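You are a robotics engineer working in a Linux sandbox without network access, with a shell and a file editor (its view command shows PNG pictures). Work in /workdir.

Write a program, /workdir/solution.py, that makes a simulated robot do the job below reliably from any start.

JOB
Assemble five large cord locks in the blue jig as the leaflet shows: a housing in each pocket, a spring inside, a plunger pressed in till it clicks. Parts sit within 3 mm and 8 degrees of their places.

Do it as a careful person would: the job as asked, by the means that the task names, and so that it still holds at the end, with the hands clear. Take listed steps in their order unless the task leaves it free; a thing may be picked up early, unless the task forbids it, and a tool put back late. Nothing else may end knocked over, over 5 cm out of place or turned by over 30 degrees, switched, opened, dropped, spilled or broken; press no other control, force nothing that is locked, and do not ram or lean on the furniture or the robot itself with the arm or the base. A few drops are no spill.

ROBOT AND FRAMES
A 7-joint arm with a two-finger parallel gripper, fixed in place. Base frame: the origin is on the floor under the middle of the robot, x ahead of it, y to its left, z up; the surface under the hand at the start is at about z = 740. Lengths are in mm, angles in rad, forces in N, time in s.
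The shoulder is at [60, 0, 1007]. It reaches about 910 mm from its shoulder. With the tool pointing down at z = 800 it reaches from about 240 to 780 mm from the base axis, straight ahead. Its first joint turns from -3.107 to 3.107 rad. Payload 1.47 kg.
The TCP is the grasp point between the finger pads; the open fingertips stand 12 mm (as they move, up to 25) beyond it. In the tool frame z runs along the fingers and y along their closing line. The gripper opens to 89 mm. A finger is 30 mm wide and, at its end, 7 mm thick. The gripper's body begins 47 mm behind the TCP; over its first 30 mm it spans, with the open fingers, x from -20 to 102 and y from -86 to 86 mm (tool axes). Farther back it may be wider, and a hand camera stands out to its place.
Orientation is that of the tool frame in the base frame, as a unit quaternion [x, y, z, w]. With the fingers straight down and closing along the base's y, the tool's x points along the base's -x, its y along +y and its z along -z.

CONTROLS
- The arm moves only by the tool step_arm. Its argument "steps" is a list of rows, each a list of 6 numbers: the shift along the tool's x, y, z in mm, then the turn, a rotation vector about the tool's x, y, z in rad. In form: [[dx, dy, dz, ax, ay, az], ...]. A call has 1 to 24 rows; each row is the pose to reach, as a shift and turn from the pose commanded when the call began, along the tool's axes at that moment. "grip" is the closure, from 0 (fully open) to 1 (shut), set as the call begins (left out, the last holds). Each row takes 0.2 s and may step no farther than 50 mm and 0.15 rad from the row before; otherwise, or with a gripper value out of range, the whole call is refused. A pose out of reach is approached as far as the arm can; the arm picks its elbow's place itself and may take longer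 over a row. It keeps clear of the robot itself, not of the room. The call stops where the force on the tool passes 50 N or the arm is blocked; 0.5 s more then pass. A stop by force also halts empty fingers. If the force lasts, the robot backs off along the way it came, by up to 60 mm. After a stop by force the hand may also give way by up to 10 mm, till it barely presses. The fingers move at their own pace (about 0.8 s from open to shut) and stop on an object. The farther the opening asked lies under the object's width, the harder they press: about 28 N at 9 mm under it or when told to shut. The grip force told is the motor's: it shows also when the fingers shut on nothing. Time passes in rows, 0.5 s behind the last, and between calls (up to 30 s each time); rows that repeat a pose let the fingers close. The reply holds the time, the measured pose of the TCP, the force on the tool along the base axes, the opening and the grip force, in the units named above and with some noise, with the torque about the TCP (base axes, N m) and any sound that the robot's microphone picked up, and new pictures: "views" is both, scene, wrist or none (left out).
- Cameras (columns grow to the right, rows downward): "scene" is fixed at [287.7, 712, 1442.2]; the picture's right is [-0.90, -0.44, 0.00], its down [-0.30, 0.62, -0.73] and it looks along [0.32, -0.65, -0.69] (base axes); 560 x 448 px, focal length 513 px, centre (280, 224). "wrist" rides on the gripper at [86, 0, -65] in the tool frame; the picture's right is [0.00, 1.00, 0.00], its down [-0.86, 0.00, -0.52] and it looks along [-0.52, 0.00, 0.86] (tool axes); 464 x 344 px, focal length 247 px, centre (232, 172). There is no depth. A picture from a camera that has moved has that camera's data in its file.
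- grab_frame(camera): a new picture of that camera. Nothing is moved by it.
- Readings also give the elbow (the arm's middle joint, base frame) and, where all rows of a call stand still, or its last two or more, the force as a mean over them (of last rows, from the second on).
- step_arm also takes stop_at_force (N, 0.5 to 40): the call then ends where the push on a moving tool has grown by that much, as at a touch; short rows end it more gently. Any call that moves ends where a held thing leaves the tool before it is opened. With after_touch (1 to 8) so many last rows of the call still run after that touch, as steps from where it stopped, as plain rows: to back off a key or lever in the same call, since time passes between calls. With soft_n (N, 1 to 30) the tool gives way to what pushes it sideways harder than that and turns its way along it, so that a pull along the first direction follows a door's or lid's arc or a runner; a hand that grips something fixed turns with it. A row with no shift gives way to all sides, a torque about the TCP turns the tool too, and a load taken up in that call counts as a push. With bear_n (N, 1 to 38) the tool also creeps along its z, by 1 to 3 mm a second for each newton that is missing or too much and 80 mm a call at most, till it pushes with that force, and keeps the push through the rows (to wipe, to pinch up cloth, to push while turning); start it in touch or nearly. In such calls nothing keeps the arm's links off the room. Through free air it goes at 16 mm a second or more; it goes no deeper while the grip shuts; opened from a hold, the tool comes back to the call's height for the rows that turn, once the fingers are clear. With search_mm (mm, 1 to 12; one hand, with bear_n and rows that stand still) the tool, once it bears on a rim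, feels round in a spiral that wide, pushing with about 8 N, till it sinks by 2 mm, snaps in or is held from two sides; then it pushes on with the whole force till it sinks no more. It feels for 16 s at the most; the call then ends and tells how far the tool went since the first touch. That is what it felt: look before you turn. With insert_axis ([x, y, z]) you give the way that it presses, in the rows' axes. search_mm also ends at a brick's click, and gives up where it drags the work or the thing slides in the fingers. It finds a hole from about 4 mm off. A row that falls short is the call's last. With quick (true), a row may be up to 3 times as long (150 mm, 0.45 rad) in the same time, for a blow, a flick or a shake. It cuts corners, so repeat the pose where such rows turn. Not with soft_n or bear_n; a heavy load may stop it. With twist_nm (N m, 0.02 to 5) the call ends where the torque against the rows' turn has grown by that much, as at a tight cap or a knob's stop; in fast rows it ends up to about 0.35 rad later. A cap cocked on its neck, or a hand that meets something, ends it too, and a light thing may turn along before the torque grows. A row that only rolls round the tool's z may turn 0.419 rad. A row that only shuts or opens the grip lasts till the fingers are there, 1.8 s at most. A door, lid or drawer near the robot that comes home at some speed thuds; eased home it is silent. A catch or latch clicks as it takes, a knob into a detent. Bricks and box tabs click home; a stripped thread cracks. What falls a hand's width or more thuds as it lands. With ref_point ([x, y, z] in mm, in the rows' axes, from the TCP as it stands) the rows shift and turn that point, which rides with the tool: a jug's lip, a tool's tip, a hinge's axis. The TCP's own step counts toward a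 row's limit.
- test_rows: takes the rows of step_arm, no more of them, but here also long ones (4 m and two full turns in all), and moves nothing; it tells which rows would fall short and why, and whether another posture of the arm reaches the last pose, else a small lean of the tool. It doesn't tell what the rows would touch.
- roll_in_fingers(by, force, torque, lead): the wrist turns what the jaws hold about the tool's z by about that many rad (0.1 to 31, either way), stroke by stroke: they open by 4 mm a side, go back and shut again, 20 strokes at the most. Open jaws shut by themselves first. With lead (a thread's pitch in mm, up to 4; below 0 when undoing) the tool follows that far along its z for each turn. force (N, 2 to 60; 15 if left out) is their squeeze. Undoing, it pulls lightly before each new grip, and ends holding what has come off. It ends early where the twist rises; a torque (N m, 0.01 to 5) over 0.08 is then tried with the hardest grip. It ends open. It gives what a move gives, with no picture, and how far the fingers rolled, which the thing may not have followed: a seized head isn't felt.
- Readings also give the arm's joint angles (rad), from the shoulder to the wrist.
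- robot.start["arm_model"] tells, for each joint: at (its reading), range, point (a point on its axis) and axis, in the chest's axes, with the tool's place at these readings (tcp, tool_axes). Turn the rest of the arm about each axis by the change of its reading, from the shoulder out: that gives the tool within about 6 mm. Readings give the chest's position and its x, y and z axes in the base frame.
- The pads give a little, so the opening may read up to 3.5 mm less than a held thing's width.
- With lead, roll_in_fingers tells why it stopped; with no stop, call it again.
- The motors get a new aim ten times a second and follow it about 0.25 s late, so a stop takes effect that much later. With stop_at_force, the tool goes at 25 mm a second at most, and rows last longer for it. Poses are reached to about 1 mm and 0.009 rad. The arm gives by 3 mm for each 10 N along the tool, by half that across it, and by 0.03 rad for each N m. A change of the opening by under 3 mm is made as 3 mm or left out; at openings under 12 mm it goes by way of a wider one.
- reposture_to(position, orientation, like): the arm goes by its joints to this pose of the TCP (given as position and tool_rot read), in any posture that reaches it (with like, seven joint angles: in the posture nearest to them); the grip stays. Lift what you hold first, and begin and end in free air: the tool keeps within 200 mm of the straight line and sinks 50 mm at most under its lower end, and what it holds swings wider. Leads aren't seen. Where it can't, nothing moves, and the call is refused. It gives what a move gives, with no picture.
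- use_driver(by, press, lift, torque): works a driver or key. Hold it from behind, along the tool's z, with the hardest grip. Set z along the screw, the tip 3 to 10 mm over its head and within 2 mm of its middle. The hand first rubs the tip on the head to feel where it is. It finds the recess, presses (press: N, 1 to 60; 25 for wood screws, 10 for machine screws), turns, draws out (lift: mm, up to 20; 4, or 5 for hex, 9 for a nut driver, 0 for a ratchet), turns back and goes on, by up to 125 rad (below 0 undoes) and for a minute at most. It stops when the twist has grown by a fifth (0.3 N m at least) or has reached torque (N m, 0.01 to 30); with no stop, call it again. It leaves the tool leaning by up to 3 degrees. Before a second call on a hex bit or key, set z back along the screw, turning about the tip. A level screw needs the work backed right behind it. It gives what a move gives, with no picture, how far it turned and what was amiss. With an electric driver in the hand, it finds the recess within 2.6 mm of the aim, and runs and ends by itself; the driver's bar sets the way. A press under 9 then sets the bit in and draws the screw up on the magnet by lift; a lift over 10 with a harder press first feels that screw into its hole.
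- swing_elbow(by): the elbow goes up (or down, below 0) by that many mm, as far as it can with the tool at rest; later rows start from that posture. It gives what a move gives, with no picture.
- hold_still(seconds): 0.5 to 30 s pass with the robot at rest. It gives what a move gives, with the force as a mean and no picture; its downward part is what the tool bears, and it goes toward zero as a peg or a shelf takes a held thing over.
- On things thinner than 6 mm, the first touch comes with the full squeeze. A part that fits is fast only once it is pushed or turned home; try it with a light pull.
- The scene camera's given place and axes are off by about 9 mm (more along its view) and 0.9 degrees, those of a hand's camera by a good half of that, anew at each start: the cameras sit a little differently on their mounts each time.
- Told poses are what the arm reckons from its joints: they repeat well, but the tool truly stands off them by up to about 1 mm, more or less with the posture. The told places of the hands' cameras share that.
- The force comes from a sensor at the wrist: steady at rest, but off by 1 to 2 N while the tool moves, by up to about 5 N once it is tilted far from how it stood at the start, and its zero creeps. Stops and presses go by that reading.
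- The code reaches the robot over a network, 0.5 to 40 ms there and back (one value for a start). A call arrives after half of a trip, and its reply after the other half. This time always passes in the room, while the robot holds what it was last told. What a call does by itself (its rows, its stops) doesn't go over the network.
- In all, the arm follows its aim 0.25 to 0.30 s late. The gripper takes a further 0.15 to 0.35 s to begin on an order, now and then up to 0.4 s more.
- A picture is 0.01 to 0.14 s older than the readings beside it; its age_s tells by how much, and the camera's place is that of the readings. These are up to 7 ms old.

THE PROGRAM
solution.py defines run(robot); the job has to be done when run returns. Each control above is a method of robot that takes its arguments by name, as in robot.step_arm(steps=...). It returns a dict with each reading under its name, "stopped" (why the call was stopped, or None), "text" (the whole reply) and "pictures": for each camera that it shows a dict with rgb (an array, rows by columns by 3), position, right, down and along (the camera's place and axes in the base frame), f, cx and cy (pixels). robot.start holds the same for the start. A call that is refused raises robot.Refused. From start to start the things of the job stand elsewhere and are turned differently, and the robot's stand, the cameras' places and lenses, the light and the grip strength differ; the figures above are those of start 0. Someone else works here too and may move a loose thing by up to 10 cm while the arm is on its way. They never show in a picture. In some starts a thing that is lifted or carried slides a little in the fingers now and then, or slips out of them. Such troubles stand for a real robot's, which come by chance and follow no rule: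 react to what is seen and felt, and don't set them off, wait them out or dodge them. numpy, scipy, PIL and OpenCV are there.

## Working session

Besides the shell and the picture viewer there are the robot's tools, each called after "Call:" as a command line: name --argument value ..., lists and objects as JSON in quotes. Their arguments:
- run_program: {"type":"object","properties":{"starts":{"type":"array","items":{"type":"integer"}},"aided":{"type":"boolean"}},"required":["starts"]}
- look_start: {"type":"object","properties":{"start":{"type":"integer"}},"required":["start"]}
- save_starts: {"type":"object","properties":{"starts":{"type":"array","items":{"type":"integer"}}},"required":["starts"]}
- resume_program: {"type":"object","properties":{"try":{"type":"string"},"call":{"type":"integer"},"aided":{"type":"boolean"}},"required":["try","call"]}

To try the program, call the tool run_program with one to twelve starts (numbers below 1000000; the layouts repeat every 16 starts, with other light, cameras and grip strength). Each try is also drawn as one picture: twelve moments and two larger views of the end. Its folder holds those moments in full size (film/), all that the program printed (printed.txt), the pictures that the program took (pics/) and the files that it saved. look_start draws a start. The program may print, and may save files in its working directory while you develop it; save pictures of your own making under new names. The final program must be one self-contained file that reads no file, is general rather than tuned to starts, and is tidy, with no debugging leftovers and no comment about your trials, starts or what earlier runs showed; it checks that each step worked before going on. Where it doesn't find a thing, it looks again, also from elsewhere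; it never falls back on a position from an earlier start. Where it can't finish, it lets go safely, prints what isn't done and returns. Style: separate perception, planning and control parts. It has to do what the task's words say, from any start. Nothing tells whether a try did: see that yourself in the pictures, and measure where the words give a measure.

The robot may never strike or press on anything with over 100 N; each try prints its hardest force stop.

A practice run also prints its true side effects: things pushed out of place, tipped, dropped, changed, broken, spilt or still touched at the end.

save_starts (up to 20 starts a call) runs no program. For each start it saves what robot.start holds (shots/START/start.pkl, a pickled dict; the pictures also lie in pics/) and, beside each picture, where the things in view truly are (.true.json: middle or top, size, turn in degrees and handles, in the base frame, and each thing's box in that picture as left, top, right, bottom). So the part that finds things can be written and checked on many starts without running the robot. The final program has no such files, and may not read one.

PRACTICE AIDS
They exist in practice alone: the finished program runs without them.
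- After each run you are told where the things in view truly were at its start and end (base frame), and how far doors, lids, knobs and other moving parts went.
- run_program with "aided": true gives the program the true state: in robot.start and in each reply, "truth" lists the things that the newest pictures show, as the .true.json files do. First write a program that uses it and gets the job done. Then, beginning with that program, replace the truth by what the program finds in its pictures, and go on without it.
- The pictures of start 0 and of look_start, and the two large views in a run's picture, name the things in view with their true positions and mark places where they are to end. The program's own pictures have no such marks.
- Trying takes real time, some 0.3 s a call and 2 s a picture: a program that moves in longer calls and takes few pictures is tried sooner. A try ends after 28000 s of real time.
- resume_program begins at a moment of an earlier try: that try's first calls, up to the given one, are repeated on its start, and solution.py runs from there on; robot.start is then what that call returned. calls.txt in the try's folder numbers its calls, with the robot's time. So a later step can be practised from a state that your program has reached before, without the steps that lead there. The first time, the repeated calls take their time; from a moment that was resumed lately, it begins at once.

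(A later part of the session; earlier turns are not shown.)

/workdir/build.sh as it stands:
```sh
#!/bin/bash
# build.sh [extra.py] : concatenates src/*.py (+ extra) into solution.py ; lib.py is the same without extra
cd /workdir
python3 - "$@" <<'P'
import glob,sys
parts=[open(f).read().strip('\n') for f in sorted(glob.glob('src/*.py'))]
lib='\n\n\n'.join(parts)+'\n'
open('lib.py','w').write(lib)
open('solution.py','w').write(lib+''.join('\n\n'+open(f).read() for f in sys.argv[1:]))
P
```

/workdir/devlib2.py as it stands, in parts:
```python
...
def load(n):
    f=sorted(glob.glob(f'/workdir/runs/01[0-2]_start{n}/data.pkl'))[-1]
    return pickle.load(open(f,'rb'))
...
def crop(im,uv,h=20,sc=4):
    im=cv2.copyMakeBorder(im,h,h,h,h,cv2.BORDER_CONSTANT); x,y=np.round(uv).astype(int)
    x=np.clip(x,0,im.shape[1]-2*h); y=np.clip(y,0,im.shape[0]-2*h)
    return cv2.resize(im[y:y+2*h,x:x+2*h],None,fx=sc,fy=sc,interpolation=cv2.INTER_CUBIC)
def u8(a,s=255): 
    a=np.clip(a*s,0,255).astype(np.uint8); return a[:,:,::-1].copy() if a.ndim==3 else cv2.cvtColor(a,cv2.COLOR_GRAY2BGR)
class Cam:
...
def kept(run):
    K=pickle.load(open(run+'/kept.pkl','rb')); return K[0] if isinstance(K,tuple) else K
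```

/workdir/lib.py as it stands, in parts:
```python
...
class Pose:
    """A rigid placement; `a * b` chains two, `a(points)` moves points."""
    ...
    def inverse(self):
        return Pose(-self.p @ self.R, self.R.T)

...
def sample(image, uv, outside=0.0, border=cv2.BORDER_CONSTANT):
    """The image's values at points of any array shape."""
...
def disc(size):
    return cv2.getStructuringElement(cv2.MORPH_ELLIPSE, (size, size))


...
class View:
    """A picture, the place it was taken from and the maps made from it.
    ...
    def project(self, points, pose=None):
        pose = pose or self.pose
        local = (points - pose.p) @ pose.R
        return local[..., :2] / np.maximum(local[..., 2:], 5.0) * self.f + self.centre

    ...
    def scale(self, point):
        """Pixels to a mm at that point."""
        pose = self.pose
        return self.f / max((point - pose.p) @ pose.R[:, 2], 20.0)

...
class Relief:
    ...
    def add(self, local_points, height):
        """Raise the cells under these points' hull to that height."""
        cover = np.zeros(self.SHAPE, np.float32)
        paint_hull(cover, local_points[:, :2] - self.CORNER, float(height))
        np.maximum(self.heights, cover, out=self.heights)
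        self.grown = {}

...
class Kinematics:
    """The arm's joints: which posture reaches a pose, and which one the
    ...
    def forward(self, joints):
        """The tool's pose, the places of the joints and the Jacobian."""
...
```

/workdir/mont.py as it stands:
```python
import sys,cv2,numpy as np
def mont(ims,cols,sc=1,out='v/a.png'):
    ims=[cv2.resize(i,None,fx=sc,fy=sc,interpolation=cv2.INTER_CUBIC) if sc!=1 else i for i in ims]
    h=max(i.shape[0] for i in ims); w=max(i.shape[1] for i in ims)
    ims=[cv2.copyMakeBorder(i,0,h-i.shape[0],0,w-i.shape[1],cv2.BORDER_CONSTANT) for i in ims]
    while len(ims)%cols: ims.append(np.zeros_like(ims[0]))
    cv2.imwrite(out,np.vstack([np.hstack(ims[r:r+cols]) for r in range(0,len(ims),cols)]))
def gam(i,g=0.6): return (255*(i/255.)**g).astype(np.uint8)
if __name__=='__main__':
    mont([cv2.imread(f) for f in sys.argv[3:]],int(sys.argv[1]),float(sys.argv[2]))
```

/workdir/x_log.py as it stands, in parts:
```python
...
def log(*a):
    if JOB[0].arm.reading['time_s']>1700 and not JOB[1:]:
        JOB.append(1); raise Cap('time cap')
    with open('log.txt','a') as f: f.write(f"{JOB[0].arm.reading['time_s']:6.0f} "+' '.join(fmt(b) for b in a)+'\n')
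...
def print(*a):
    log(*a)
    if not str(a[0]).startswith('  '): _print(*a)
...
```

```bash
cd /workdir && python3 -c "
import pickle,numpy as np
np.set_printoptions(suppress=True,linewidth=200,precision=2)
for s in (3,5,6,7,8,9,10,11,12,13,14,15):
    T=pickle.load(open(f'runs/016_start{s}/kept.pkl','rb'))[1]
    prev=T[0]; n=0
    for m,k,a in T[1:]:
        if m=='reposture_to':
            n+=1
            if isinstance(a,str): 
                if s in(7,13): print(s,'REF',round(prev['time_s']),np.array(prev['joint angles']),np.array(k['like']),np.array(k['position']).round(),a[:20])
            elif k['like'][3]>2.52 and s in (7,13): print(s,'ok ',round(prev['time_s']),np.array(prev['joint angles']),np.array(k['like']),np.array(k['position']).round(),np.abs(np.array(a['joint angles'])-k['like']).max().round(2))
        if not isinstance(a,str): prev=a
    print(s,n,sum(isinstance(a,str) for m,k,a in T[1:]))
print(T[0]['arm_model']['range'])
" | cut -c1-190 | head -60
```

```text
3 21 0
5 25 0
6 26 6
7 ok  544 [ 1.19  0.23 -0.62  2.45  0.49 -0.08  0.17] [ 1.48  0.6  -0.72  2.54  0.72 -0.68  0.24] [535. 223. 860.] 0.04
7 ok  674 [ 0.75  0.09 -0.39  2.38  0.35  0.41  0.11] [ 1.15  0.16 -0.6   2.54  0.57 -0.15  0.14] [528. 201. 860.] 0.02
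7 ok  676 [ 1.14  0.16 -0.59  2.54  0.58 -0.15  0.13] [ 1.43  0.58 -0.67  2.53  0.75 -0.71  0.19] [535. 223. 860.] 0.01
7 ok  805 [ 0.64  0.02 -0.26  2.41  0.2   0.39 -0.15] [ 1.13  0.08 -0.6   2.57  0.5  -0.14 -0.01] [525. 204. 880.] 0.04
7 ok  806 [ 1.14  0.08 -0.62  2.57  0.46 -0.14  0.02] [ 1.5   0.53 -0.72  2.54  0.79 -0.67  0.12] [534. 223. 880.] 0.03
7 ok  921 [ 0.72 -0.01 -0.36  2.38  0.35  0.63 -0.12] [ 1.19  0.   -0.7   2.52  0.65  0.12 -0.12] [507. 206. 880.] 0.41
7 ok  1057 [ 0.66 -0.01 -0.27  2.48  0.12  0.28 -0.47] [ 1.15  0.07 -0.63  2.58  0.49 -0.14 -0.24] [522. 203. 880.] 0.03
7 ok  1192 [-0.05  0.22  0.06  2.15  0.66  1.07  0.87] [ 0.42  0.02 -0.05  2.54  0.71  0.15  0.39] [515. 146. 860.] 0.1
7 REF 1194 [0.32 0.02 0.04 2.54 0.71 0.15 0.38] [ 0.86  0.38 -0.18  2.59  0.76 -0.78 -0.1 ] [535. 177. 860.] it found no way ther
7 REF 1194 [0.32 0.02 0.04 2.54 0.71 0.15 0.38] [ 0.86  0.38 -0.18  2.59  0.76 -0.78 -0.1 ] [535. 177. 860.] it found no way ther
7 REF 1195 [ 0.31 -0.04  0.03  2.54  0.58  0.2   0.5 ] [ 0.89  0.31 -0.2   2.59  0.82 -0.74 -0.18] [535. 177. 880.] it found no way ther
7 REF 1197 [ 0.3  -0.25 -0.02  2.44  0.27  0.5   0.77] [ 1.01  0.04 -0.25  2.43  1.39 -0.61 -0.85] [535. 177. 980.] it found no way ther
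7 ok  1243 [ 1.25  0.09 -0.88  2.49  0.37  0.18 -2.67] [ 1.65  0.37 -1.15  2.58  0.25 -0.2  -2.77] [536. 177. 860.] 0.05
7 REF 1333 [ 0.57 -0.07 -0.42  2.56  1.09  0.51  1.27] [ 0.77  0.04 -0.27  2.61  0.93 -0.13  0.58] [509. 147. 860.] it found no way ther
7 REF 1333 [ 0.57 -0.07 -0.42  2.56  1.09  0.51  1.27] [ 0.76  0.04 -0.26  2.61  0.93 -0.13  0.58] [509. 147. 860.] it found no way ther
7 REF 1334 [ 0.55 -0.13 -0.41  2.56  0.98  0.53  1.37] [ 0.76 -0.03 -0.28  2.62  0.9  -0.1   0.59] [509. 147. 880.] it found no way ther
7 REF 1336 [ 0.43 -0.34 -0.32  2.48  0.61  0.71  1.75] [ 1.01  0.03 -0.24  2.43  1.39 -0.61 -0.85] [535. 177. 980.] it found no way ther
7 REF 1414 [ 0.77 -0.06 -0.32  2.55 -1.14  0.55 -1.23] [ 0.69  0.01 -0.39  2.67 -0.19 -0.11 -0.67] [505. 157. 860.] it found no way ther
7 REF 1414 [ 0.77 -0.06 -0.32  2.55 -1.14  0.55 -1.23] [ 0.69  0.01 -0.39  2.67 -0.19 -0.11 -0.67] [505. 157. 860.] it found no way ther
7 REF 1416 [ 0.77 -0.12 -0.31  2.55 -1.07  0.6  -1.31] [ 0.89  0.3  -0.2   2.59  0.83 -0.73 -0.18] [534. 177. 880.] it found no way ther
7 REF 1417 [ 0.81 -0.33 -0.27  2.46 -0.85  0.85 -1.58] [ 1.01  0.03 -0.25  2.43  1.4  -0.6  -0.86] [534. 177. 980.] it found no way ther
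7 ok  1463 [ 0.59 -0.04 -0.06  2.57 -1.4   0.65  2.2 ] [ 1.   -0.   -0.69  2.56 -0.51  0.15 -0.32] [505. 158. 860.] 0.49
7 ok  1466 [ 0.5   0.   -0.2   2.56 -0.51  0.16 -0.31] [ 1.27  0.09 -0.92  2.62 -0.06 -0.1  -1.59] [520. 168. 860.] 0.02
7 ok  1469 [ 1.26  0.09 -0.91  2.62 -0.08 -0.09 -1.57] [ 1.59  0.4  -1.04  2.61  0.39 -0.35 -2.85] [536. 177. 860.] 0.05
7 ok  1523 [ 1.48  0.45 -1.02  2.54  0.18 -0.3  -2.7 ] [ 1.19  0.16 -0.86  2.55 -0.21 -0.08 -1.48] [540. 168. 860.] 0.06
7 ok  1528 [ 0.95  0.04 -0.65  2.52 -0.59  0.16 -0.27] [ 0.56 -0.04 -0.03  2.57 -1.4   0.65  2.2 ] [474. 140. 860.] 0.16
7 ok  1541 [ 0.7  -0.04 -0.17  2.57 -1.4   0.65  2.2 ] [ 0.25 -0.5  -0.09  2.98  0.23  0.17 -0.39] [417.  58. 886.] 0.01
7 ok  1615 [ 1.16  0.09 -0.79  2.48 -0.1   0.21 -1.41] [ 1.65  0.37 -1.15  2.58  0.25 -0.19 -2.78] [536. 177. 860.] 0.1
7 ok  1689 [ 0.53 -0.11 -0.21  2.48 -0.27  0.7   1.02] [ 0.28 -0.44 -0.09  2.93  0.24  0.15 -0.39] [429.  67. 886.] 0.02
7 67 12
8 14 0
9 13 0
10 19 0
11 16 0
12 24 2
13 ok  202 [ 0.57  0.14 -0.43  2.27  0.1   0.59 -0.08] [-0.28 -0.23  0.01  2.7  -0.04  0.45  0.12] [ 431. -107.  860.] 0.01
13 ok  490 [ 0.14 -0.   -0.1   2.48  0.43  0.41  0.05] [ 0.84  0.37 -0.17  2.6   0.74 -0.79 -0.09] [534. 172. 860.] 0.03
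13 ok  573 [ 0.39  0.1  -0.16  2.32  0.38  0.56 -0.07] [ 0.89  0.31 -0.22  2.57  0.83 -0.63 -0.19] [535. 172. 860.] 0.01
13 ok  707 [ 0.22  0.07  0.12  2.34 -0.38  0.65 -0.63] [ 0.34  0.01 -0.05  2.55 -0.    0.17 -0.45] [516. 138. 860.] 0.16
13 ok  708 [ 0.18  0.01  0.11  2.56 -0.02  0.16 -0.44] [ 0.83  0.37 -0.17  2.6   0.74 -0.79 -0.09] [535. 172. 860.] 0.01
13 ok  847 [ 0.36  0.25 -0.48  2.14  0.78  1.15  0.79] [ 0.64  0.01 -0.33  2.53  0.76  0.18  0.35] [519. 123. 860.] 0.03
13 REF 849 [ 0.61  0.01 -0.3   2.53  0.74  0.19  0.36] [ 0.83  0.37 -0.17  2.6   0.74 -0.79 -0.09] [535. 172. 860.] it found no way ther
13 ok  1016 [-0.21 -0.14  0.18  2.51  0.49  0.7  -1.41] [ 0.06 -0.48 -0.1   2.93  0.25  0.19 -0.42] [433. -10. 896.] 0.01
13 REF 1087 [ 0.19 -0.06  0.16  2.56 -1.12  0.52 -1.25] [ 0.39  0.   -0.14  2.68 -0.18 -0.13 -0.68] [511. 135. 860.] it found no way ther
13 REF 1087 [ 0.19 -0.06  0.16  2.56 -1.12  0.52 -1.25] [ 0.39  0.   -0.14  2.68 -0.18 -0.13 -0.68] [511. 135. 860.] it found no way ther
13 REF 1088 [ 0.2  -0.12  0.15  2.56 -1.03  0.55 -1.34] [ 0.86  0.29 -0.18  2.6   0.82 -0.73 -0.18] [535. 172. 880.] it found no way ther
13 REF 1090 [ 0.28 -0.33  0.12  2.48 -0.7   0.75 -1.69] [ 0.98  0.02 -0.23  2.44  1.4  -0.6  -0.86] [535. 172. 980.] it found no way ther
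13 ok  1320 [ 0.27 -0.07  0.    2.4  -0.34  0.84  1.06] [ 0.16 -0.48 -0.1   2.93  0.25  0.19 -0.43] [434.  26. 896.] 0.0
13 ok  1508 [-0.15 -0.42  0.29  2.92  1.    0.16 -0.98] [ 0.16 -0.21 -0.    2.54  0.    0.64 -0.01] [462.  66. 893.] 0.01
13 ok  1567 [ 0.1  -0.04  0.34  2.57 -1.38  0.65  2.21] [ 0.66 -0.03 -0.47  2.6  -0.57  0.11 -0.34] [510. 113. 860.] 0.07
13 REF 1570 [ 0.59 -0.03 -0.4   2.61 -0.56  0.11 -0.33] [ 1.02  0.04 -0.79  2.67 -0.16 -0.16 -1.61] [523. 119. 860.] it found no way ther
13 REF 1570 [ 0.59 -0.03 -0.4   2.61 -0.56  0.11 -0.33] [ 0.98  0.04 -0.76  2.67 -0.16 -0.16 -1.61] [523. 119. 860.] it found no way ther
13 ok  1583 [ 0.69 -0.04 -0.24  2.57 -1.4   0.67  2.21] [ 0.22 -0.44 -0.16  3.    0.34  0.06 -0.51] [422.  16. 870.] 0.02
13 35 7
14 21 0
15 13 0
[[-3.05433, 3.05433], [-2.02458, 2.05949], [-3.05433, 3.05433], [-0.05236, 3.15905], [-3.05433, 3.05433], [-1.65806, 3.10669], [-3.05433, 3.05433]]
```

```bash
cd /workdir && cat > t_ref.py <<'E'
from devlib2 import *
import glob
rows=[]
for run in sorted(glob.glob('runs/016_start*')):
    T=pickle.load(open(run+'/kept.pkl','rb'))[1]; k=Kinematics(T[0]); prev=T[0]
    for m,kw,a in T[1:]:
        if m=='reposture_to':
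            q0,q1=np.array(prev['joint angles']),np.array(kw['like'])
            F=[k.forward(q) for q in np.linspace(q0,q1,21)]; P=np.array([f[0].p for f in F])
            sag=min(P[0,2],P[-1,2])-P[:,2].min(); dev=np.linalg.norm(P-np.linspace(P[0],P[-1],21),axis=1).max()
            # camera to forearm distance
            d=[]
            for f in F:
                c=f[0]([86,0,-100]); a0,a1=f[1][3],f[1][4]; t=np.clip((c-a0)@(a1-a0)/((a1-a0)@(a1-a0)),0,1); d.append(np.linalg.norm(c-a0-t*(a1-a0)))
            rows.append((isinstance(a,str),run[9:],round(prev['time_s']),round(sag),round(dev),round(min(d)),np.linalg.norm(P[0]-P[-1]).round(),np.abs(q1-q0).max().round(2),round(prev['opening']),q0,q1))
        if not isinstance(a,str): prev=a
pickle.dump(rows,open('v/ref.pkl','wb'))
seen=set()
for r in rows:
    if r[0] and (r[1],r[2]//3) not in seen: seen.add((r[1],r[2]//3)); print(*r)
ok=[r for r in rows if not r[0]]
print('ok: max sag',sorted(r[3] for r in ok)[-8:],'dev',sorted(r[4] for r in ok)[-5:],'cam',sorted(r[5] for r in ok)[:8],'dist',sorted(r[6] for r in ok)[:12])
E
python3 t_ref.py
```

```text
True start12 793 0 27 151 215.0 3.31 14 [-1.05  0.82  0.74  1.98 -0.07 -0.34 -0.59] [-0.68  0.2   0.59  2.48  0.28 -0.12  2.72]
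True start13 849 14 22 217 51.0 0.97 14 [ 0.61  0.01 -0.3   2.53  0.74  0.19  0.36] [ 0.83  0.37 -0.17  2.6   0.74 -0.79 -0.09]
True start13 1087 19 40 197 44.0 0.94 14 [ 0.19 -0.06  0.16  2.56 -1.12  0.52 -1.25] [ 0.39  0.   -0.14  2.68 -0.18 -0.13 -0.68]
True start13 1090 10 144 182 88.0 2.1 14 [ 0.28 -0.33  0.12  2.48 -0.7   0.75 -1.69] [ 0.98  0.02 -0.23  2.44  1.4  -0.6  -0.86]
True start13 1570 3 8 185 15.0 1.27 14 [ 0.59 -0.03 -0.4   2.61 -0.56  0.11 -0.33] [ 1.02  0.04 -0.79  2.67 -0.16 -0.16 -1.61]
True start6 881 13 44 217 38.0 1.15 14 [ 0.32  0.01 -0.    2.38  0.12  0.53 -0.31] [ 0.66  0.18 -0.11  2.67  0.72 -0.63 -0.23]
True start6 1027 8 13 214 125.0 0.72 14 [ 0.11  0.14  0.06  2.47  0.91 -0.1   0.58] [ 0.62  0.25 -0.1   2.67  0.63 -0.68 -0.14]
True start6 1154 8 38 216 42.0 0.93 14 [ 0.29  0.    0.04  2.52 -0.08  0.26 -0.46] [ 0.63  0.25 -0.1   2.67  0.64 -0.67 -0.15]
True start6 1156 6 43 215 43.0 0.94 14 [ 0.29 -0.05  0.04  2.51 -0.06  0.33 -0.47] [ 0.66  0.18 -0.12  2.67  0.73 -0.61 -0.24]
True start7 1194 17 21 216 37.0 0.93 14 [0.32 0.02 0.04 2.54 0.71 0.15 0.38] [ 0.86  0.38 -0.18  2.59  0.76 -0.78 -0.1 ]
True start7 1197 0 65 208 37.0 1.62 14 [ 0.3  -0.25 -0.02  2.44  0.27  0.5   0.77] [ 1.01  0.04 -0.25  2.43  1.39 -0.61 -0.85]
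True start7 1333 12 15 196 40.0 0.69 14 [ 0.57 -0.07 -0.42  2.56  1.09  0.51  1.27] [ 0.77  0.04 -0.27  2.61  0.93 -0.13  0.58]
True start7 1336 0 54 180 79.0 2.6 14 [ 0.43 -0.34 -0.32  2.48  0.61  0.71  1.75] [ 1.01  0.03 -0.24  2.43  1.39 -0.61 -0.85]
True start7 1414 20 42 198 36.0 0.95 14 [ 0.77 -0.06 -0.32  2.55 -1.14  0.55 -1.23] [ 0.69  0.01 -0.39  2.67 -0.19 -0.11 -0.67]
True start7 1416 30 128 195 71.0 1.9 14 [ 0.77 -0.12 -0.31  2.55 -1.07  0.6  -1.31] [ 0.89  0.3  -0.2   2.59  0.83 -0.73 -0.18]
ok: max sag [23, 23, 24, 24, 25, 27, 33, 35] dev [75, 95, 101, 139, 146] cam [140, 141, 142, 148, 149, 149, 150, 150] dist [np.float64(9.0), np.float64(10.0), np.float64(10.0), np.float64(10.0), np.float64(11.0), np.float64(11.0), np.float64(13.0), np.float64(13.0), np.float64(14.0), np.float64(14.0), np.float64(14.0), np.float64(15.0)]
```

```bash
cd /workdir && cat > x_ref.py <<'E'
import pickle
def run(robot):
    np.set_printoptions(suppress=True,linewidth=200,precision=2)
    k=Kinematics(robot.start)
    def go(q,like=True):
        P=k.forward(np.array(q))[0]
        try:
            r=robot.reposture_to(position=P.p.tolist(),orientation=Rotation.from_matrix(P.R).as_quat().tolist(),**({'like':list(q)} if like else {}))
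            return 'ok',np.array(r['joint angles'])
        except robot.Refused as e: return 'REF',None
    robot.step_arm(steps=[[0]*6],grip=0.85)
    home=[0.3,-0.3,0,2.2,0,0.9,0]
    A=[0.32,0.02,0.04,2.54,0.71,0.15,0.38]; B=[0.86,0.38,-0.18,2.59,0.76,-0.78,-0.1]
    C=[0.3,-0.25,-0.02,2.44,0.27,0.5,0.77]; D=[1.01,0.04,-0.25,2.43,1.39,-0.61,-0.85]
    E=[0.57,-0.07,-0.42,2.56,1.09,0.51,1.27]; F=[0.77,0.04,-0.27,2.61,0.93,-0.13,0.58]
    for a,b in ((A,B),(C,D),(E,F)):
        print('home',go(home)[0],'a',*go(a),'b',*go(b))
        print(' nolike',go(a)[0],*go(b,False))
        print(' steps',go(home)[0],go(a)[0],[(lambda r:(r[0],None if r[1] is None else round(float(np.abs(r[1]-q).max()),2)))(go(q)) for q in np.linspace(a,b,7)[1:]])
E
./build.sh x_ref.py
```

```text
(no output)
```

Call:
run_program --starts '[7]' --aided true

```text
start 7: the program ran to its end; ended at 65 s after 40 calls; force stops 0; side effects: none; picture: runs/017_start7/film.png
truly, at the start (base frame, mm): large housing middle [484.0, 45.0, 758.0], turned -73.0 degrees; large spring middle [491.0, 226.0, 749.0], turned 52.0 degrees; large housing middle [509.0, 102.0, 758.0], turned -11.0 degrees; large spring middle [541.0, 333.0, 749.0], turned -93.0 degrees; large housing middle [682.0, -101.0, 758.0], turned -79.0 degrees; large spring middle [417.0, 264.0, 749.0], turned -105.0 degrees; large housing middle [372.0, 158.0, 758.0], turned -159.0 degrees; large housing middle [537.0, 55.0, 758.0], turned 1.0 degrees; large spring middle [548.0, 95.0, 749.0], turned -166.0 degrees; large plunger middle [577.0, -114.0, 745.0], turned 156.0 degrees; large plunger middle [527.0, 268.0, 745.0], turned 127.0 degrees; large plunger middle [633.0, 329.0, 745.0], turned 78.0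 degrees; large plunger middle [544.0, -49.0, 745.0], turned -166.0 degrees; large plunger middle [673.0, 13.0, 745.0], turned -86.0 degrees; press nest middle [500.0, -170.0, 753.0], turned -90.0 degrees; press nest middle [510.0, -230.0, 753.0], turned -90.0 degrees
truly, at the end (base frame, mm): large housing middle [484.0, 45.0, 758.0], turned -73.0 degrees; large spring middle [491.0, 226.0, 749.0], turned 52.0 degrees; large housing middle [509.0, 102.0, 758.0], turned -11.0 degrees; large spring middle [541.0, 333.0, 749.0], turned -93.0 degrees; large housing middle [682.0, -101.0, 758.0], turned -79.0 degrees; large spring middle [417.0, 264.0, 749.0], turned -105.0 degrees; large housing middle [372.0, 158.0, 758.0], turned -159.0 degrees; large housing middle [537.0, 55.0, 758.0], turned 1.0 degrees; large spring middle [548.0, 95.0, 749.0], turned -166.0 degrees; large plunger middle [527.0, 268.0, 745.0], turned 127.0 degrees; large plunger middle [633.0, 329.0, 745.0], turned 78.0 degrees; large plunger middle [673.0, 13.0, 745.0], turned -86.0 degrees; spring peg bar middle [680.0, 175.0, 749.0], turned -90.0 degrees; plunger holder middle [740.0, 85.0, 746.0], turned -90.0 degrees; blue sample lock middle [675.0, 409.0, 749.0], turned -83.0 degrees; stop collar middle [640.0, -170.0, 750.0], turned -90.0 degrees
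home ok a ok [0.33 0.02 0.03 2.54 0.72 0.15 0.37] b ok [ 0.84  0.38 -0.16  2.59  0.76 -0.79 -0.11]
 nolike ok ok [ 0.92  0.38 -0.24  2.6   0.74 -0.77 -0.07]
 steps ok ok [('ok', 0.05), ('ok', 0.11), ('ok', 0.01), ('ok', 0.02), ('ok', 0.04), ('ok', 0.01)]
home ok a ok [ 0.25 -0.25  0.02  2.44  0.3   0.5   0.74] b ok [ 1.    0.04 -0.24  2.43  1.39 -0.61 -0.85]
 nolike ok ok [-0.87 -0.55  1.2   2.65 -0.4  -0.22  0.95]
 steps ok ok [('ok', 0.02), ('ok', 0.02), ('ok', 0.03), ('ok', 0.15), ('ok', 0.27), ('ok', 0.35)]
home ok a ok [ 0.48 -0.07 -0.33  2.56  1.1   0.52  1.27] b ok [ 0.65  0.04 -0.16  2.63  0.84 -0.14  0.66]
 nolike ok ok [ 0.56  0.02 -0.13  2.67  0.55 -0.14  0.9 ]
 steps ok ok [('ok', 0.11), ('ok', 0.12), ('ok', 0.12), ('ok', 0.13), ('ok', 0.14), ('ok', 0.15)]
```

```bash
cd /workdir && for s in 9 15 10; do echo == $s; grep -v "   push\|   truth\|confirm\|  seat\|grip \|lower (0 0)\|press touch" runs/016_start$s/log.txt | cut -c1-230 | awk '/slipped/{c=7} c-->0' ; done | head -70
```

```text
== 9
   220 Pocket 3, housing: it slipped out of the fingers; looking again.
   230 near ((housing [544.25,-379.52,758.94] 0.84) (spring [583.22,-440.65,749.94] 0.75) (spring [610.69,-431.12,749.95] 0.69) (plunger [437.3,-279.6,756.35] 0.51))
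   235 housing 2 [544.23,-379.88,758.95] 0.74 SEAT sq17.9 gap5.0 t-0 y37 -> t0 y82 tip[-0.0,0.0,5.0] drop0.0 cost0.18
   244 pick touch -0.12
   268 housing 3 [502.7,-543.5,758.81] 0.76 SEAT sq17.9 gap5.0 t0 y-56 -> t-0 y86 tip[0.0,0.0,-1.0] drop0.0 cost0.09
   309 housing 4 [523.6,-673.44,758.85] 0.86 SEAT sq17.9 gap5.0 t40 y39 -> t40 y91 tip[-6.0,0.0,6.0] drop3.2 cost0.83
   347 spring 0 [583.03,-440.59,749.94] 0.73 SEAT sq8.8 gap5.0 t-0 y-5 -> t0 y74 tip[0.0,-6.0,2.0] drop23.0 cost0.22
   470 Pocket 4, spring: it slipped out of the fingers; looking again.
   479 near ()
   484 spring 3 [796.13,-434.29,749.94] 0.65 SEAT sq8.8 gap5.0 t45 y1 -> t45 y87 tip[0.0,-10.0,12.0] drop24.0 cost1.06
   676 spring 4 [773.38,-490.9,745.35] 0.20 NONE
   683 spring 4 [966.58,-297.66,745.36] 0.23 NONE
   691 spring 4 [675.88,-591.24,749.95] 0.13 STAGE sq8.8 gap1.3 t35 y-1 -> t35 y93 tip[-0.0,10.0,1.0] drop0.1 cost3.87
   698 Pocket 5, spring: it is gone from its place; looking again.
== 15
   336 Pocket 2, spring: it slipped out of the fingers; looking again.
   347 near ((plunger [644.76,129.97,745.01] 0.99) (spring [653.7,97.56,745.14] 0.21))
   351 spring 1 [518.92,79.64,749.74] 0.70 SEAT sq8.8 gap5.0 t-0 y5 -> t0 y79 tip[-0.0,0.0,1.0] drop24.0 cost0.16
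   388 spring 2 [786.72,-61.6,749.68] 0.51 SEAT sq8.8 gap5.0 t10 y-10 -> t10 y83 tip[0.0,-0.0,2.0] drop24.4 cost0.23
   426 spring 3 [872.59,62.39,749.73] 0.68 SEAT sq8.8 gap5.0 t35 y-4 -> t35 y87 tip[-0.0,-10.0,10.0] drop24.4 cost0.76
   462 spring 4 [653.66,97.5,745.14] 0.29 STAGE sq8.8 gap2.5 t-0 y67 -> t0 y0 tip[-0.0,0.0,18.0] drop0.0 cost4.48
   487 Pocket 5, spring: the fingers closed to 0.0 mm; looking again.
== 10
   585 Pocket 2, plunger: it slipped out of the fingers; looking again.
   594 near ((plunger [400.34,-346.78,744.62] 0.93))
   597 plunger 1 [400.77,-346.95,744.61] 0.87 STAGE sq13.7 gap5.0 t0 y32 -> t0 y90 tip[-0.0,-2.0,1.0] drop0.0 cost2.68
   627 plunger 1 [332.83,-359.64,744.67] 0.88 SEAT sq13.7 gap5.0 t50 y92 -> t-40 y-178 tip[-0.0,9.0,1.0] drop0.2 cost2.17
   652 Pocket 2, plunger: it slipped out of the fingers; looking again.
   661 near ((plunger [303.35,-267.62,744.69] 0.98))
   664 plunger 1 [303.78,-267.84,744.68] 0.95 STAGE sq13.7 gap5.0 t0 y13 -> t-0 y-89 tip[0.0,-2.0,11.0] drop0.0 cost2.78
   698 plunger 1 [333.2,-359.32,744.67] 0.90 SEAT sq13.7 gap5.0 t50 y93 -> t-40 y-178 tip[0.0,9.0,1.0] drop0.2 cost2.17
   740 lower (0 1.60) at [0.35,1.92,12.83]
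   748 lower (0 -1.60) at [0.13,-1.69,-0.47]
   777 plunger 2 [296.97,-509.88,744.52] 0.83 SEAT sq13.7 gap5.0 t50 y30 -> t-40 y-174 tip[-0.0,9.0,1.0] drop0.2 cost2.10
   804 Pocket 3, plunger: it slipped out of the fingers; looking again.
   814 near ((plunger [418.33,-471.74,766.72] 0.72))
   820 plunger 2 [418.34,-471.8,766.76] 0.70 NONE
   824 plunger 2 [249.17,-558.12,744.53] 0.90 SEAT sq13.7 gap5.0 t50 y-92 -> t-40 y-174 tip[-0.0,9.0,1.0] drop1.8 cost2.09
   837 pick touch 2.07
   886 plunger 3 [418.4,-472.63,766.83] 0.69 NONE
   890 plunger 3 [348.09,-618.91,744.46] 0.86 STAGE sq13.7 gap5.0 t-0 y20 -> t-0 y-45 tip[0.0,-2.0,1.0] drop0.0 cost1.40
```

```bash
cd /workdir && cat >> devlib2.py <<'E'
def tape(run): return pickle.load(open(run+'/kept.pkl','rb'))[1]
def tape_views(run,t0=0,t1=1e9):
    K,T=pickle.load(open(run+'/kept.pkl','rb')); cam=Cam(K[0]['mount']); out=[]
    for m,k,a in T[1:]:
        if not isinstance(a,str) and 'wrist' in (a.get('pictures') or {}) and t0<=a['time_s']<=t1:
            v=View(a,cam); v.log=a; v.t=a['time_s']; out.append(v)
    return out,Pose(*K[0]['jig'])
def show_at(V,P,h=28,sc=4,maps=(),n=12):
    from mont import gam
    ims=[]
    for v in V:
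        uv=v.project(np.array(P,float))
        if 5<uv[0]<v.size[0]-5 and 5<uv[1]<v.size[1]-5 and sample(v.unmasked,uv[None])[0]>0.5:
            im=crop(gam(v.rgb[:,:,::-1].copy(),0.7),uv,h,sc); cv2.putText(im,f'{v.t:.0f} {v.scale(np.array(P,float)):.1f}',(3,12),0,0.45,(0,255,255))
            ims.append((v.scale(np.array(P,float)),v.t,np.vstack([im]+[crop(u8(getattr(v,m)),uv,h,sc) for m in maps])))
    return [i[2] for i in sorted(sorted(ims,key=lambda i:-i[0])[:n],key=lambda i:i[1])]
E
python3 -c "
from devlib2 import *
from mont import mont
ims=[]
for s,t,P in ((9,470,(493,-531,745)),(15,336,(654,97.5,745))):
    V,J=tape_views(f'runs/016_start{s}',t); print(J.inverse()(P))
    ims+=show_at(V,P,22,4,('wire',),10)
    print([(round(v.t),t['centre'],t.get('tilt'),t['yaw']) for v in V for t in v.log['truth'] if t['name']=='large spring' and np.linalg.norm(np.array(t['centre'])-P)<15][::6])
mont(ims,10)
"; grep -v "   push\|   truth\|  seat\|lower (0 0)\|press touch" runs/016_start15/log.txt | awk '$1>455 && $1<700' | cut -c1-170 | head -40
```

```text
[156.77  33.95   4.05]
[(473, [493.0, -531.0, 744.0], 90, -178.0), (508, [493.0, -531.0, 744.0], 90, -178.0), (538, [493.0, -531.0, 744.0], 90, -178.0), (553, [493.0, -531.0, 744.0], 90, -178.0), (586, [493.0, -531.0, 744.0], 90, -178.0), (599, [493.0, -531.0, 744.0], 90, -178.0), (635, [493.0, -531.0, 744.0], 90, -178.0), (648, [493.0, -531.0, 744.0], 90, -178.0), (689, [493.0, -531.0, 744.0], 90, -178.0), (713, [493.0, -531.0, 744.0], 90, -178.0), (738, [493.0, -531.0, 744.0], 90, -178.0), (752, [493.0, -531.0, 744.0], 90, -178.0), (782, [493.0, -531.0, 744.0], 90, -178.0), (845, [493.0, -531.0, 744.0], 90, -178.0), (929, [493.0, -531.0, 744.0], 90, -178.0), (1010, [493.0, -531.0, 744.0], 90, -178.0)]
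[-18.09 -35.75   4.26]
[(341, [653.0, 99.0, 744.0], 90, -16.0), (373, [653.0, 99.0, 744.0], 90, -16.0), (423, [653.0, 99.0, 744.0], 90, -16.0), (459, [653.0, 99.0, 744.0], 90, -16.0), (500, [657.0, 99.0, 744.0], 90, -18.0), (535, [657.0, 99.0, 744.0], 90, -18.0), (550, [657.0, 99.0, 744.0], 90, -18.0), (580, [657.0, 99.0, 744.0], 90, -18.0), (618, [657.0, 99.0, 744.0], 90, -18.0), (640, [657.0, 99.0, 744.0], 90, -18.0), (663, [657.0, 99.0, 744.0], 90, -18.0), (687, [657.0, 99.0, 744.0], 90, -18.0), (709, [657.0, 99.0, 744.0], 90, -18.0), (732, [657.0, 99.0, 744.0], 90, -18.0), (754, [657.0, 99.0, 744.0], 90, -18.0), (804, [657.0, 99.0, 744.0], 90, -18.0), (869, [657.0, 99.0, 744.0], 90, -18.0), (932, [657.0, 99.0, 744.0], 90, -18.0), (1006, [657.0, 99.0, 744.0], 90, -18.0), (1077, [657.0, 99.0, 744.0], 90, -18.0)]
   459    confirm spring [0.14,-0.13,-0.0,-0.0,0.0,0.01] 0.24 (0.41 0.60 0.60 0.02)
   462    confirm spring [-0.18,0.08,0.0,-0.0,-0.0,0.01] 0.29 (0.47 0.60 0.62 0.01)
   462 spring 4 [653.66,97.5,745.14] 0.29 STAGE sq8.8 gap2.5 t-0 y67 -> t0 y0 tip[-0.0,0.0,18.0] drop0.0 cost4.48
   476    confirm spring [-0.02,-0.48,-0.0,0.0,-0.0,-0.06] 0.21 (0.39 0.60 0.53 0.00)
   476    confirm spring [-0.03,0.29,0.02,0.0,-0.0,0.04] 0.27 (0.44 0.60 0.61 0.01)
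   484 grip 0.00 miss [0.12,0.35,-0.23,-0.0,0.0,-0.0]
   487 Pocket 5, spring: the fingers closed to 0.0 mm; looking again.
   496 near ((plunger [644.97,129.75,745.03] 0.91) (spring [655.37,99.16,745.13] 0.22))
   500    confirm spring [1.83,0.05,0.0,-0.0,0.0,0.22] 0.27 (0.43 0.60 0.63 0.00)
   502    confirm spring [0.33,-0.55,-0.02,0.0,-0.0,0.05] 0.25 (0.40 0.60 0.63 0.03)
   502 spring 4 [657.53,98.66,745.11] 0.25 STAGE sq8.8 gap1.3 t-0 y-118 -> t-0 y-0 tip[0.0,-0.0,20.0] drop0.0 cost6.04
   518    confirm spring [-2.11,0.82,-0.0,0.0,-0.0,-0.09] 0.10 (0.29 0.60 0.34 0.01)
   518 Pocket 5, spring: it is gone from its place; looking again.
   529 near ((plunger [644.9,129.93,745.03] 0.92))
   580    confirm spring [-0.33,4.48,4.59,-0.26,-2.09,-2.08] 0.24 (0.34 0.60 0.76 0.10)
   583    confirm spring [-1.62,-4.43,-4.6,0.05,2.19,2.19] 0.23 (0.37 0.60 0.63 0.02)
   583 spring 4 [656.23,98.61,745.13] 0.23 STAGE SKEW20.0 gap1.3 t0 y10 -> t-0 y23 tip[11.0,-3.0,-4.0] drop0.0 cost5.06
   600    confirm spring [1.79,0.05,-0.01,-0.0,0.0,-0.25] 0.40 (0.56 0.60 0.71 0.01)
   600    confirm spring [-0.4,-0.31,-0.02,0.0,-0.0,-0.02] 0.29 (0.47 0.60 0.63 0.02)
   606 pick touch 8.28
   607 Pocket 5, spring: the fingers met something on the way down; looking again.
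   614 near ((plunger [645.07,129.97,745.01] 0.95) (spring [657.95,98.51,745.15] 0.22))
   618    confirm spring [0.29,4.4,4.58,-0.38,-2.07,-2.08] 0.25 (0.49 0.60 0.59 0.12)
   621    confirm spring [-0.4,-4.42,-4.59,0.37,2.07,2.09] 0.23 (0.44 0.60 0.54 0.03)
   621 spring 4 [657.84,98.49,745.15] 0.23 NONE
   627    confirm spring [-2.43,4.4,4.6,-1.57,0.03,-0.02] 0.15 (0.28 0.60 0.61 0.12)
   630    confirm spring [0.42,-0.06,0.0,-0.0,0.0,0.01] 0.12 (0.21 0.60 0.63 0.10)
   630 spring 4 [890.04,32.93,749.74] 0.12 STAGE sq8.8 gap2.5 t30 y-2 -> t30 y93 tip[-0.0,10.0,1.0] drop0.0 cost2.41
   635    confirm spring [-1.78,-1.39,0.0,-0.0,0.0,-0.03] 0.03 (0.10 0.60 0.33 0.06)
   635 Pocket 5, spring: it is gone from its place; looking again.
   642 near ((plunger [792.11,-24.62,745.05] 0.92) (spring [894.53,177.82,745.14] 0.20))
   648    confirm spring [-2.68,-7.93,4.59,-1.57,-0.0,-0.01] 0.15 (0.30 0.60 0.58 0.14)
   650    confirm spring [-1.29,-1.19,0.0,0.0,0.0,-0.06] 0.12 (0.27 0.60 0.49 0.10)
   650 spring 4 [890.56,168.71,749.74] 0.12 STAGE sq8.8 gap5.0 t35 y-12 -> t35 y-93 tip[0.0,8.0,1.0] drop0.0 cost2.15
   656    confirm spring [0.54,-0.65,0.0,0.0,0.0,-0.0] 0.07 (0.17 0.60 0.46 0.09)
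   656 Pocket 5, spring: it is gone from its place; looking again.
   665 near ((spring [891.13,169.46,749.74] 0.22))
   669    confirm spring [-0.65,0.3,-0.0,0.0,-0.0,0.01] 0.18 (0.38 0.60 0.52 0.11)
   672    confirm spring [-0.17,-0.15,-0.0,0.0,-0.0,0.04] 0.15 (0.35 0.60 0.50 0.11)
   672 spring 4 [890.31,169.61,749.73] 0.15 STAGE sq8.8 gap5.0 t35 y-12 -> t35 y-93 tip[0.0,8.0,1.0] drop0.0 cost1.99
```

View /workdir/v/a.png

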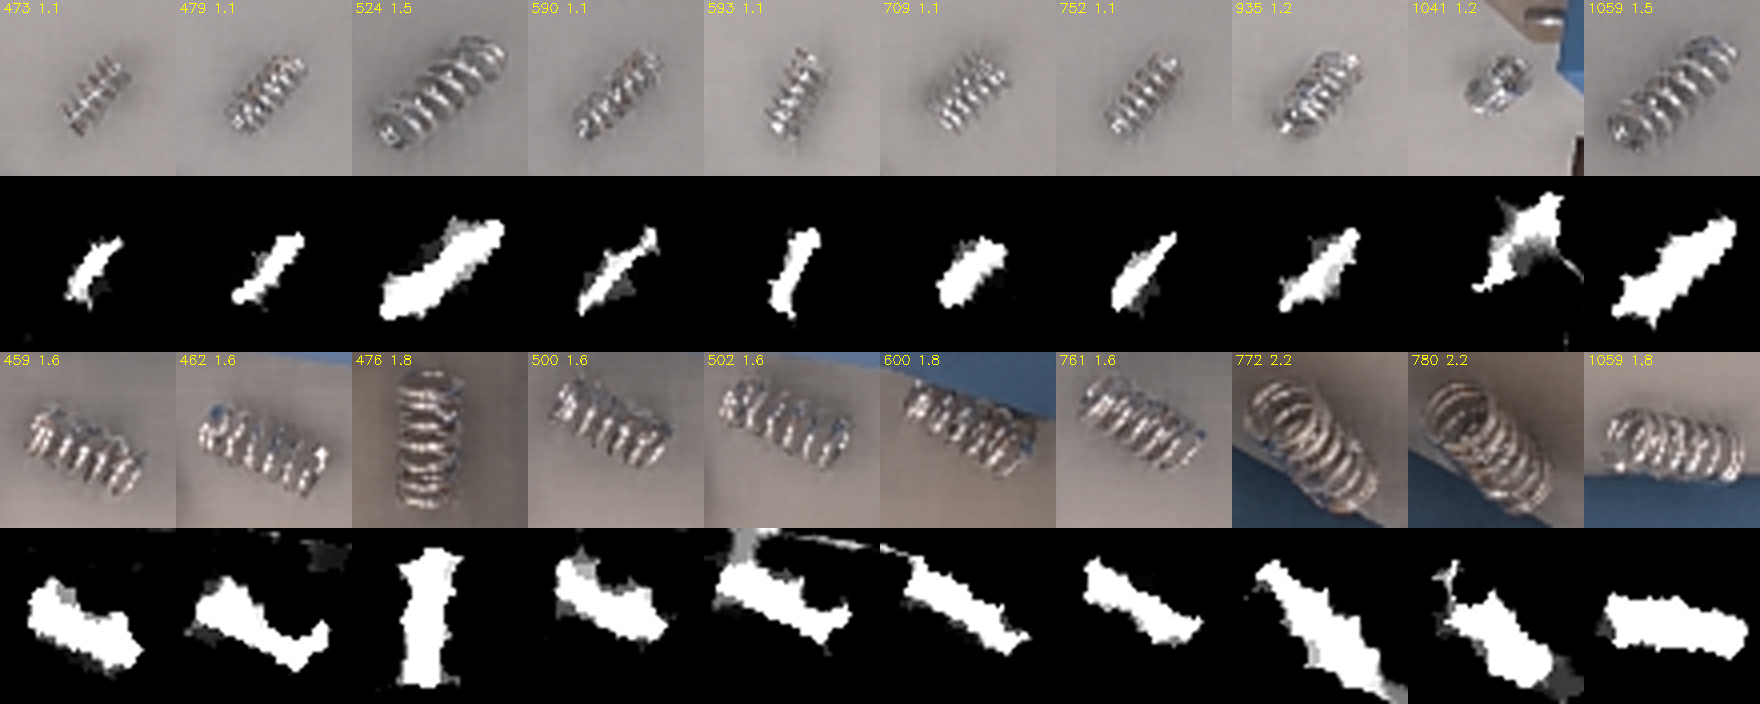

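```bash
cd /workdir
cat > t_wdata.py <<'E'
from devlib2 import *
import random
random.seed(1)
out=[]
for run in sorted(glob.glob('runs/016_start*')):
    V,J=tape_views(run,26)
    for v in V:
        S=[t for t in v.log['truth'] if t['name']=='large spring' and t['centre'][2]<752]
        ly=[t for t in S if t.get('tilt',0)>60]
        if v.opening<5 or not (ly and random.random()<0.35 or S and random.random()<0.12): continue
        out.append((run[14:],dict(v.log),(v.camera.mount.p,v.camera.mount.R),(J.p,J.R)))
pickle.dump(out,open('v/wdata.pkl','wb')); print(len(out),collections.Counter(o[0] for o in out))
E
python3 t_wdata.py
cat > t_wire.py <<'E'
from devlib2 import *
from mont import mont,gam
import random,sys
D=pickle.load(open('v/wdata.pkl','rb'))
M=cv2.morphologyEx
def maps(v):
    c=v.colour
    pale=cv2.GaussianBlur(np.minimum(c[...,2],c[...,0]+0.15),(0,0),0.6)
    g=cv2.GaussianBlur(c.mean(axis=2),(0,0),0.5)
    hi,lo=M(g,cv2.MORPH_CLOSE,disc(7)),M(g,cv2.MORPH_OPEN,disc(7))
    B=np.clip(hi-np.maximum(lo,0.5),0,1)
    C=M(B,cv2.MORPH_OPEN,disc(5))
    d=np.abs(g-cv2.medianBlur(g,5)); E=cv2.GaussianBlur(np.minimum(d,0.08),(0,0),1.3)
    return v.wire,B*3,C*3,E*18
if __name__=='__main__':
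    random.seed(int(sys.argv[1])); random.shuffle(D); ims=[]; n=collections.Counter()
    for s,r,m,J in D:
        v=View(r,Cam(m)); S=[t for t in r['truth'] if t['name']=='large spring' and t['centre'][2]<752]
        t=max(S,key=lambda t:t.get('tilt',0)+random.random()); uv=v.project(np.array(t['centre'],float)); key=s,t.get('tilt',0)>60
        if n[key]>=1+key[1] or not(20<uv[0]<440 and 20<uv[1]<320) or sample(v.unmasked,uv[None])[0]<1: continue
        n[key]+=1
        im=crop(gam(v.rgb[:,:,::-1].copy(),0.7),uv,22,3); cv2.putText(im,s,(3,12),0,0.45,(0,255,255))
        ims.append(np.vstack([im]+[crop(u8(a),uv,22,3) for a in maps(v)]))
    mont(ims[:14],14)
E
python3 t_wire.py 0
```

```text
232 Counter({'6': 48, '9': 46, '15': 45, '11': 23, '12': 13, '3': 12, '7': 11, '5': 9, '10': 8, '13': 7, '14': 6, '8': 4})
```

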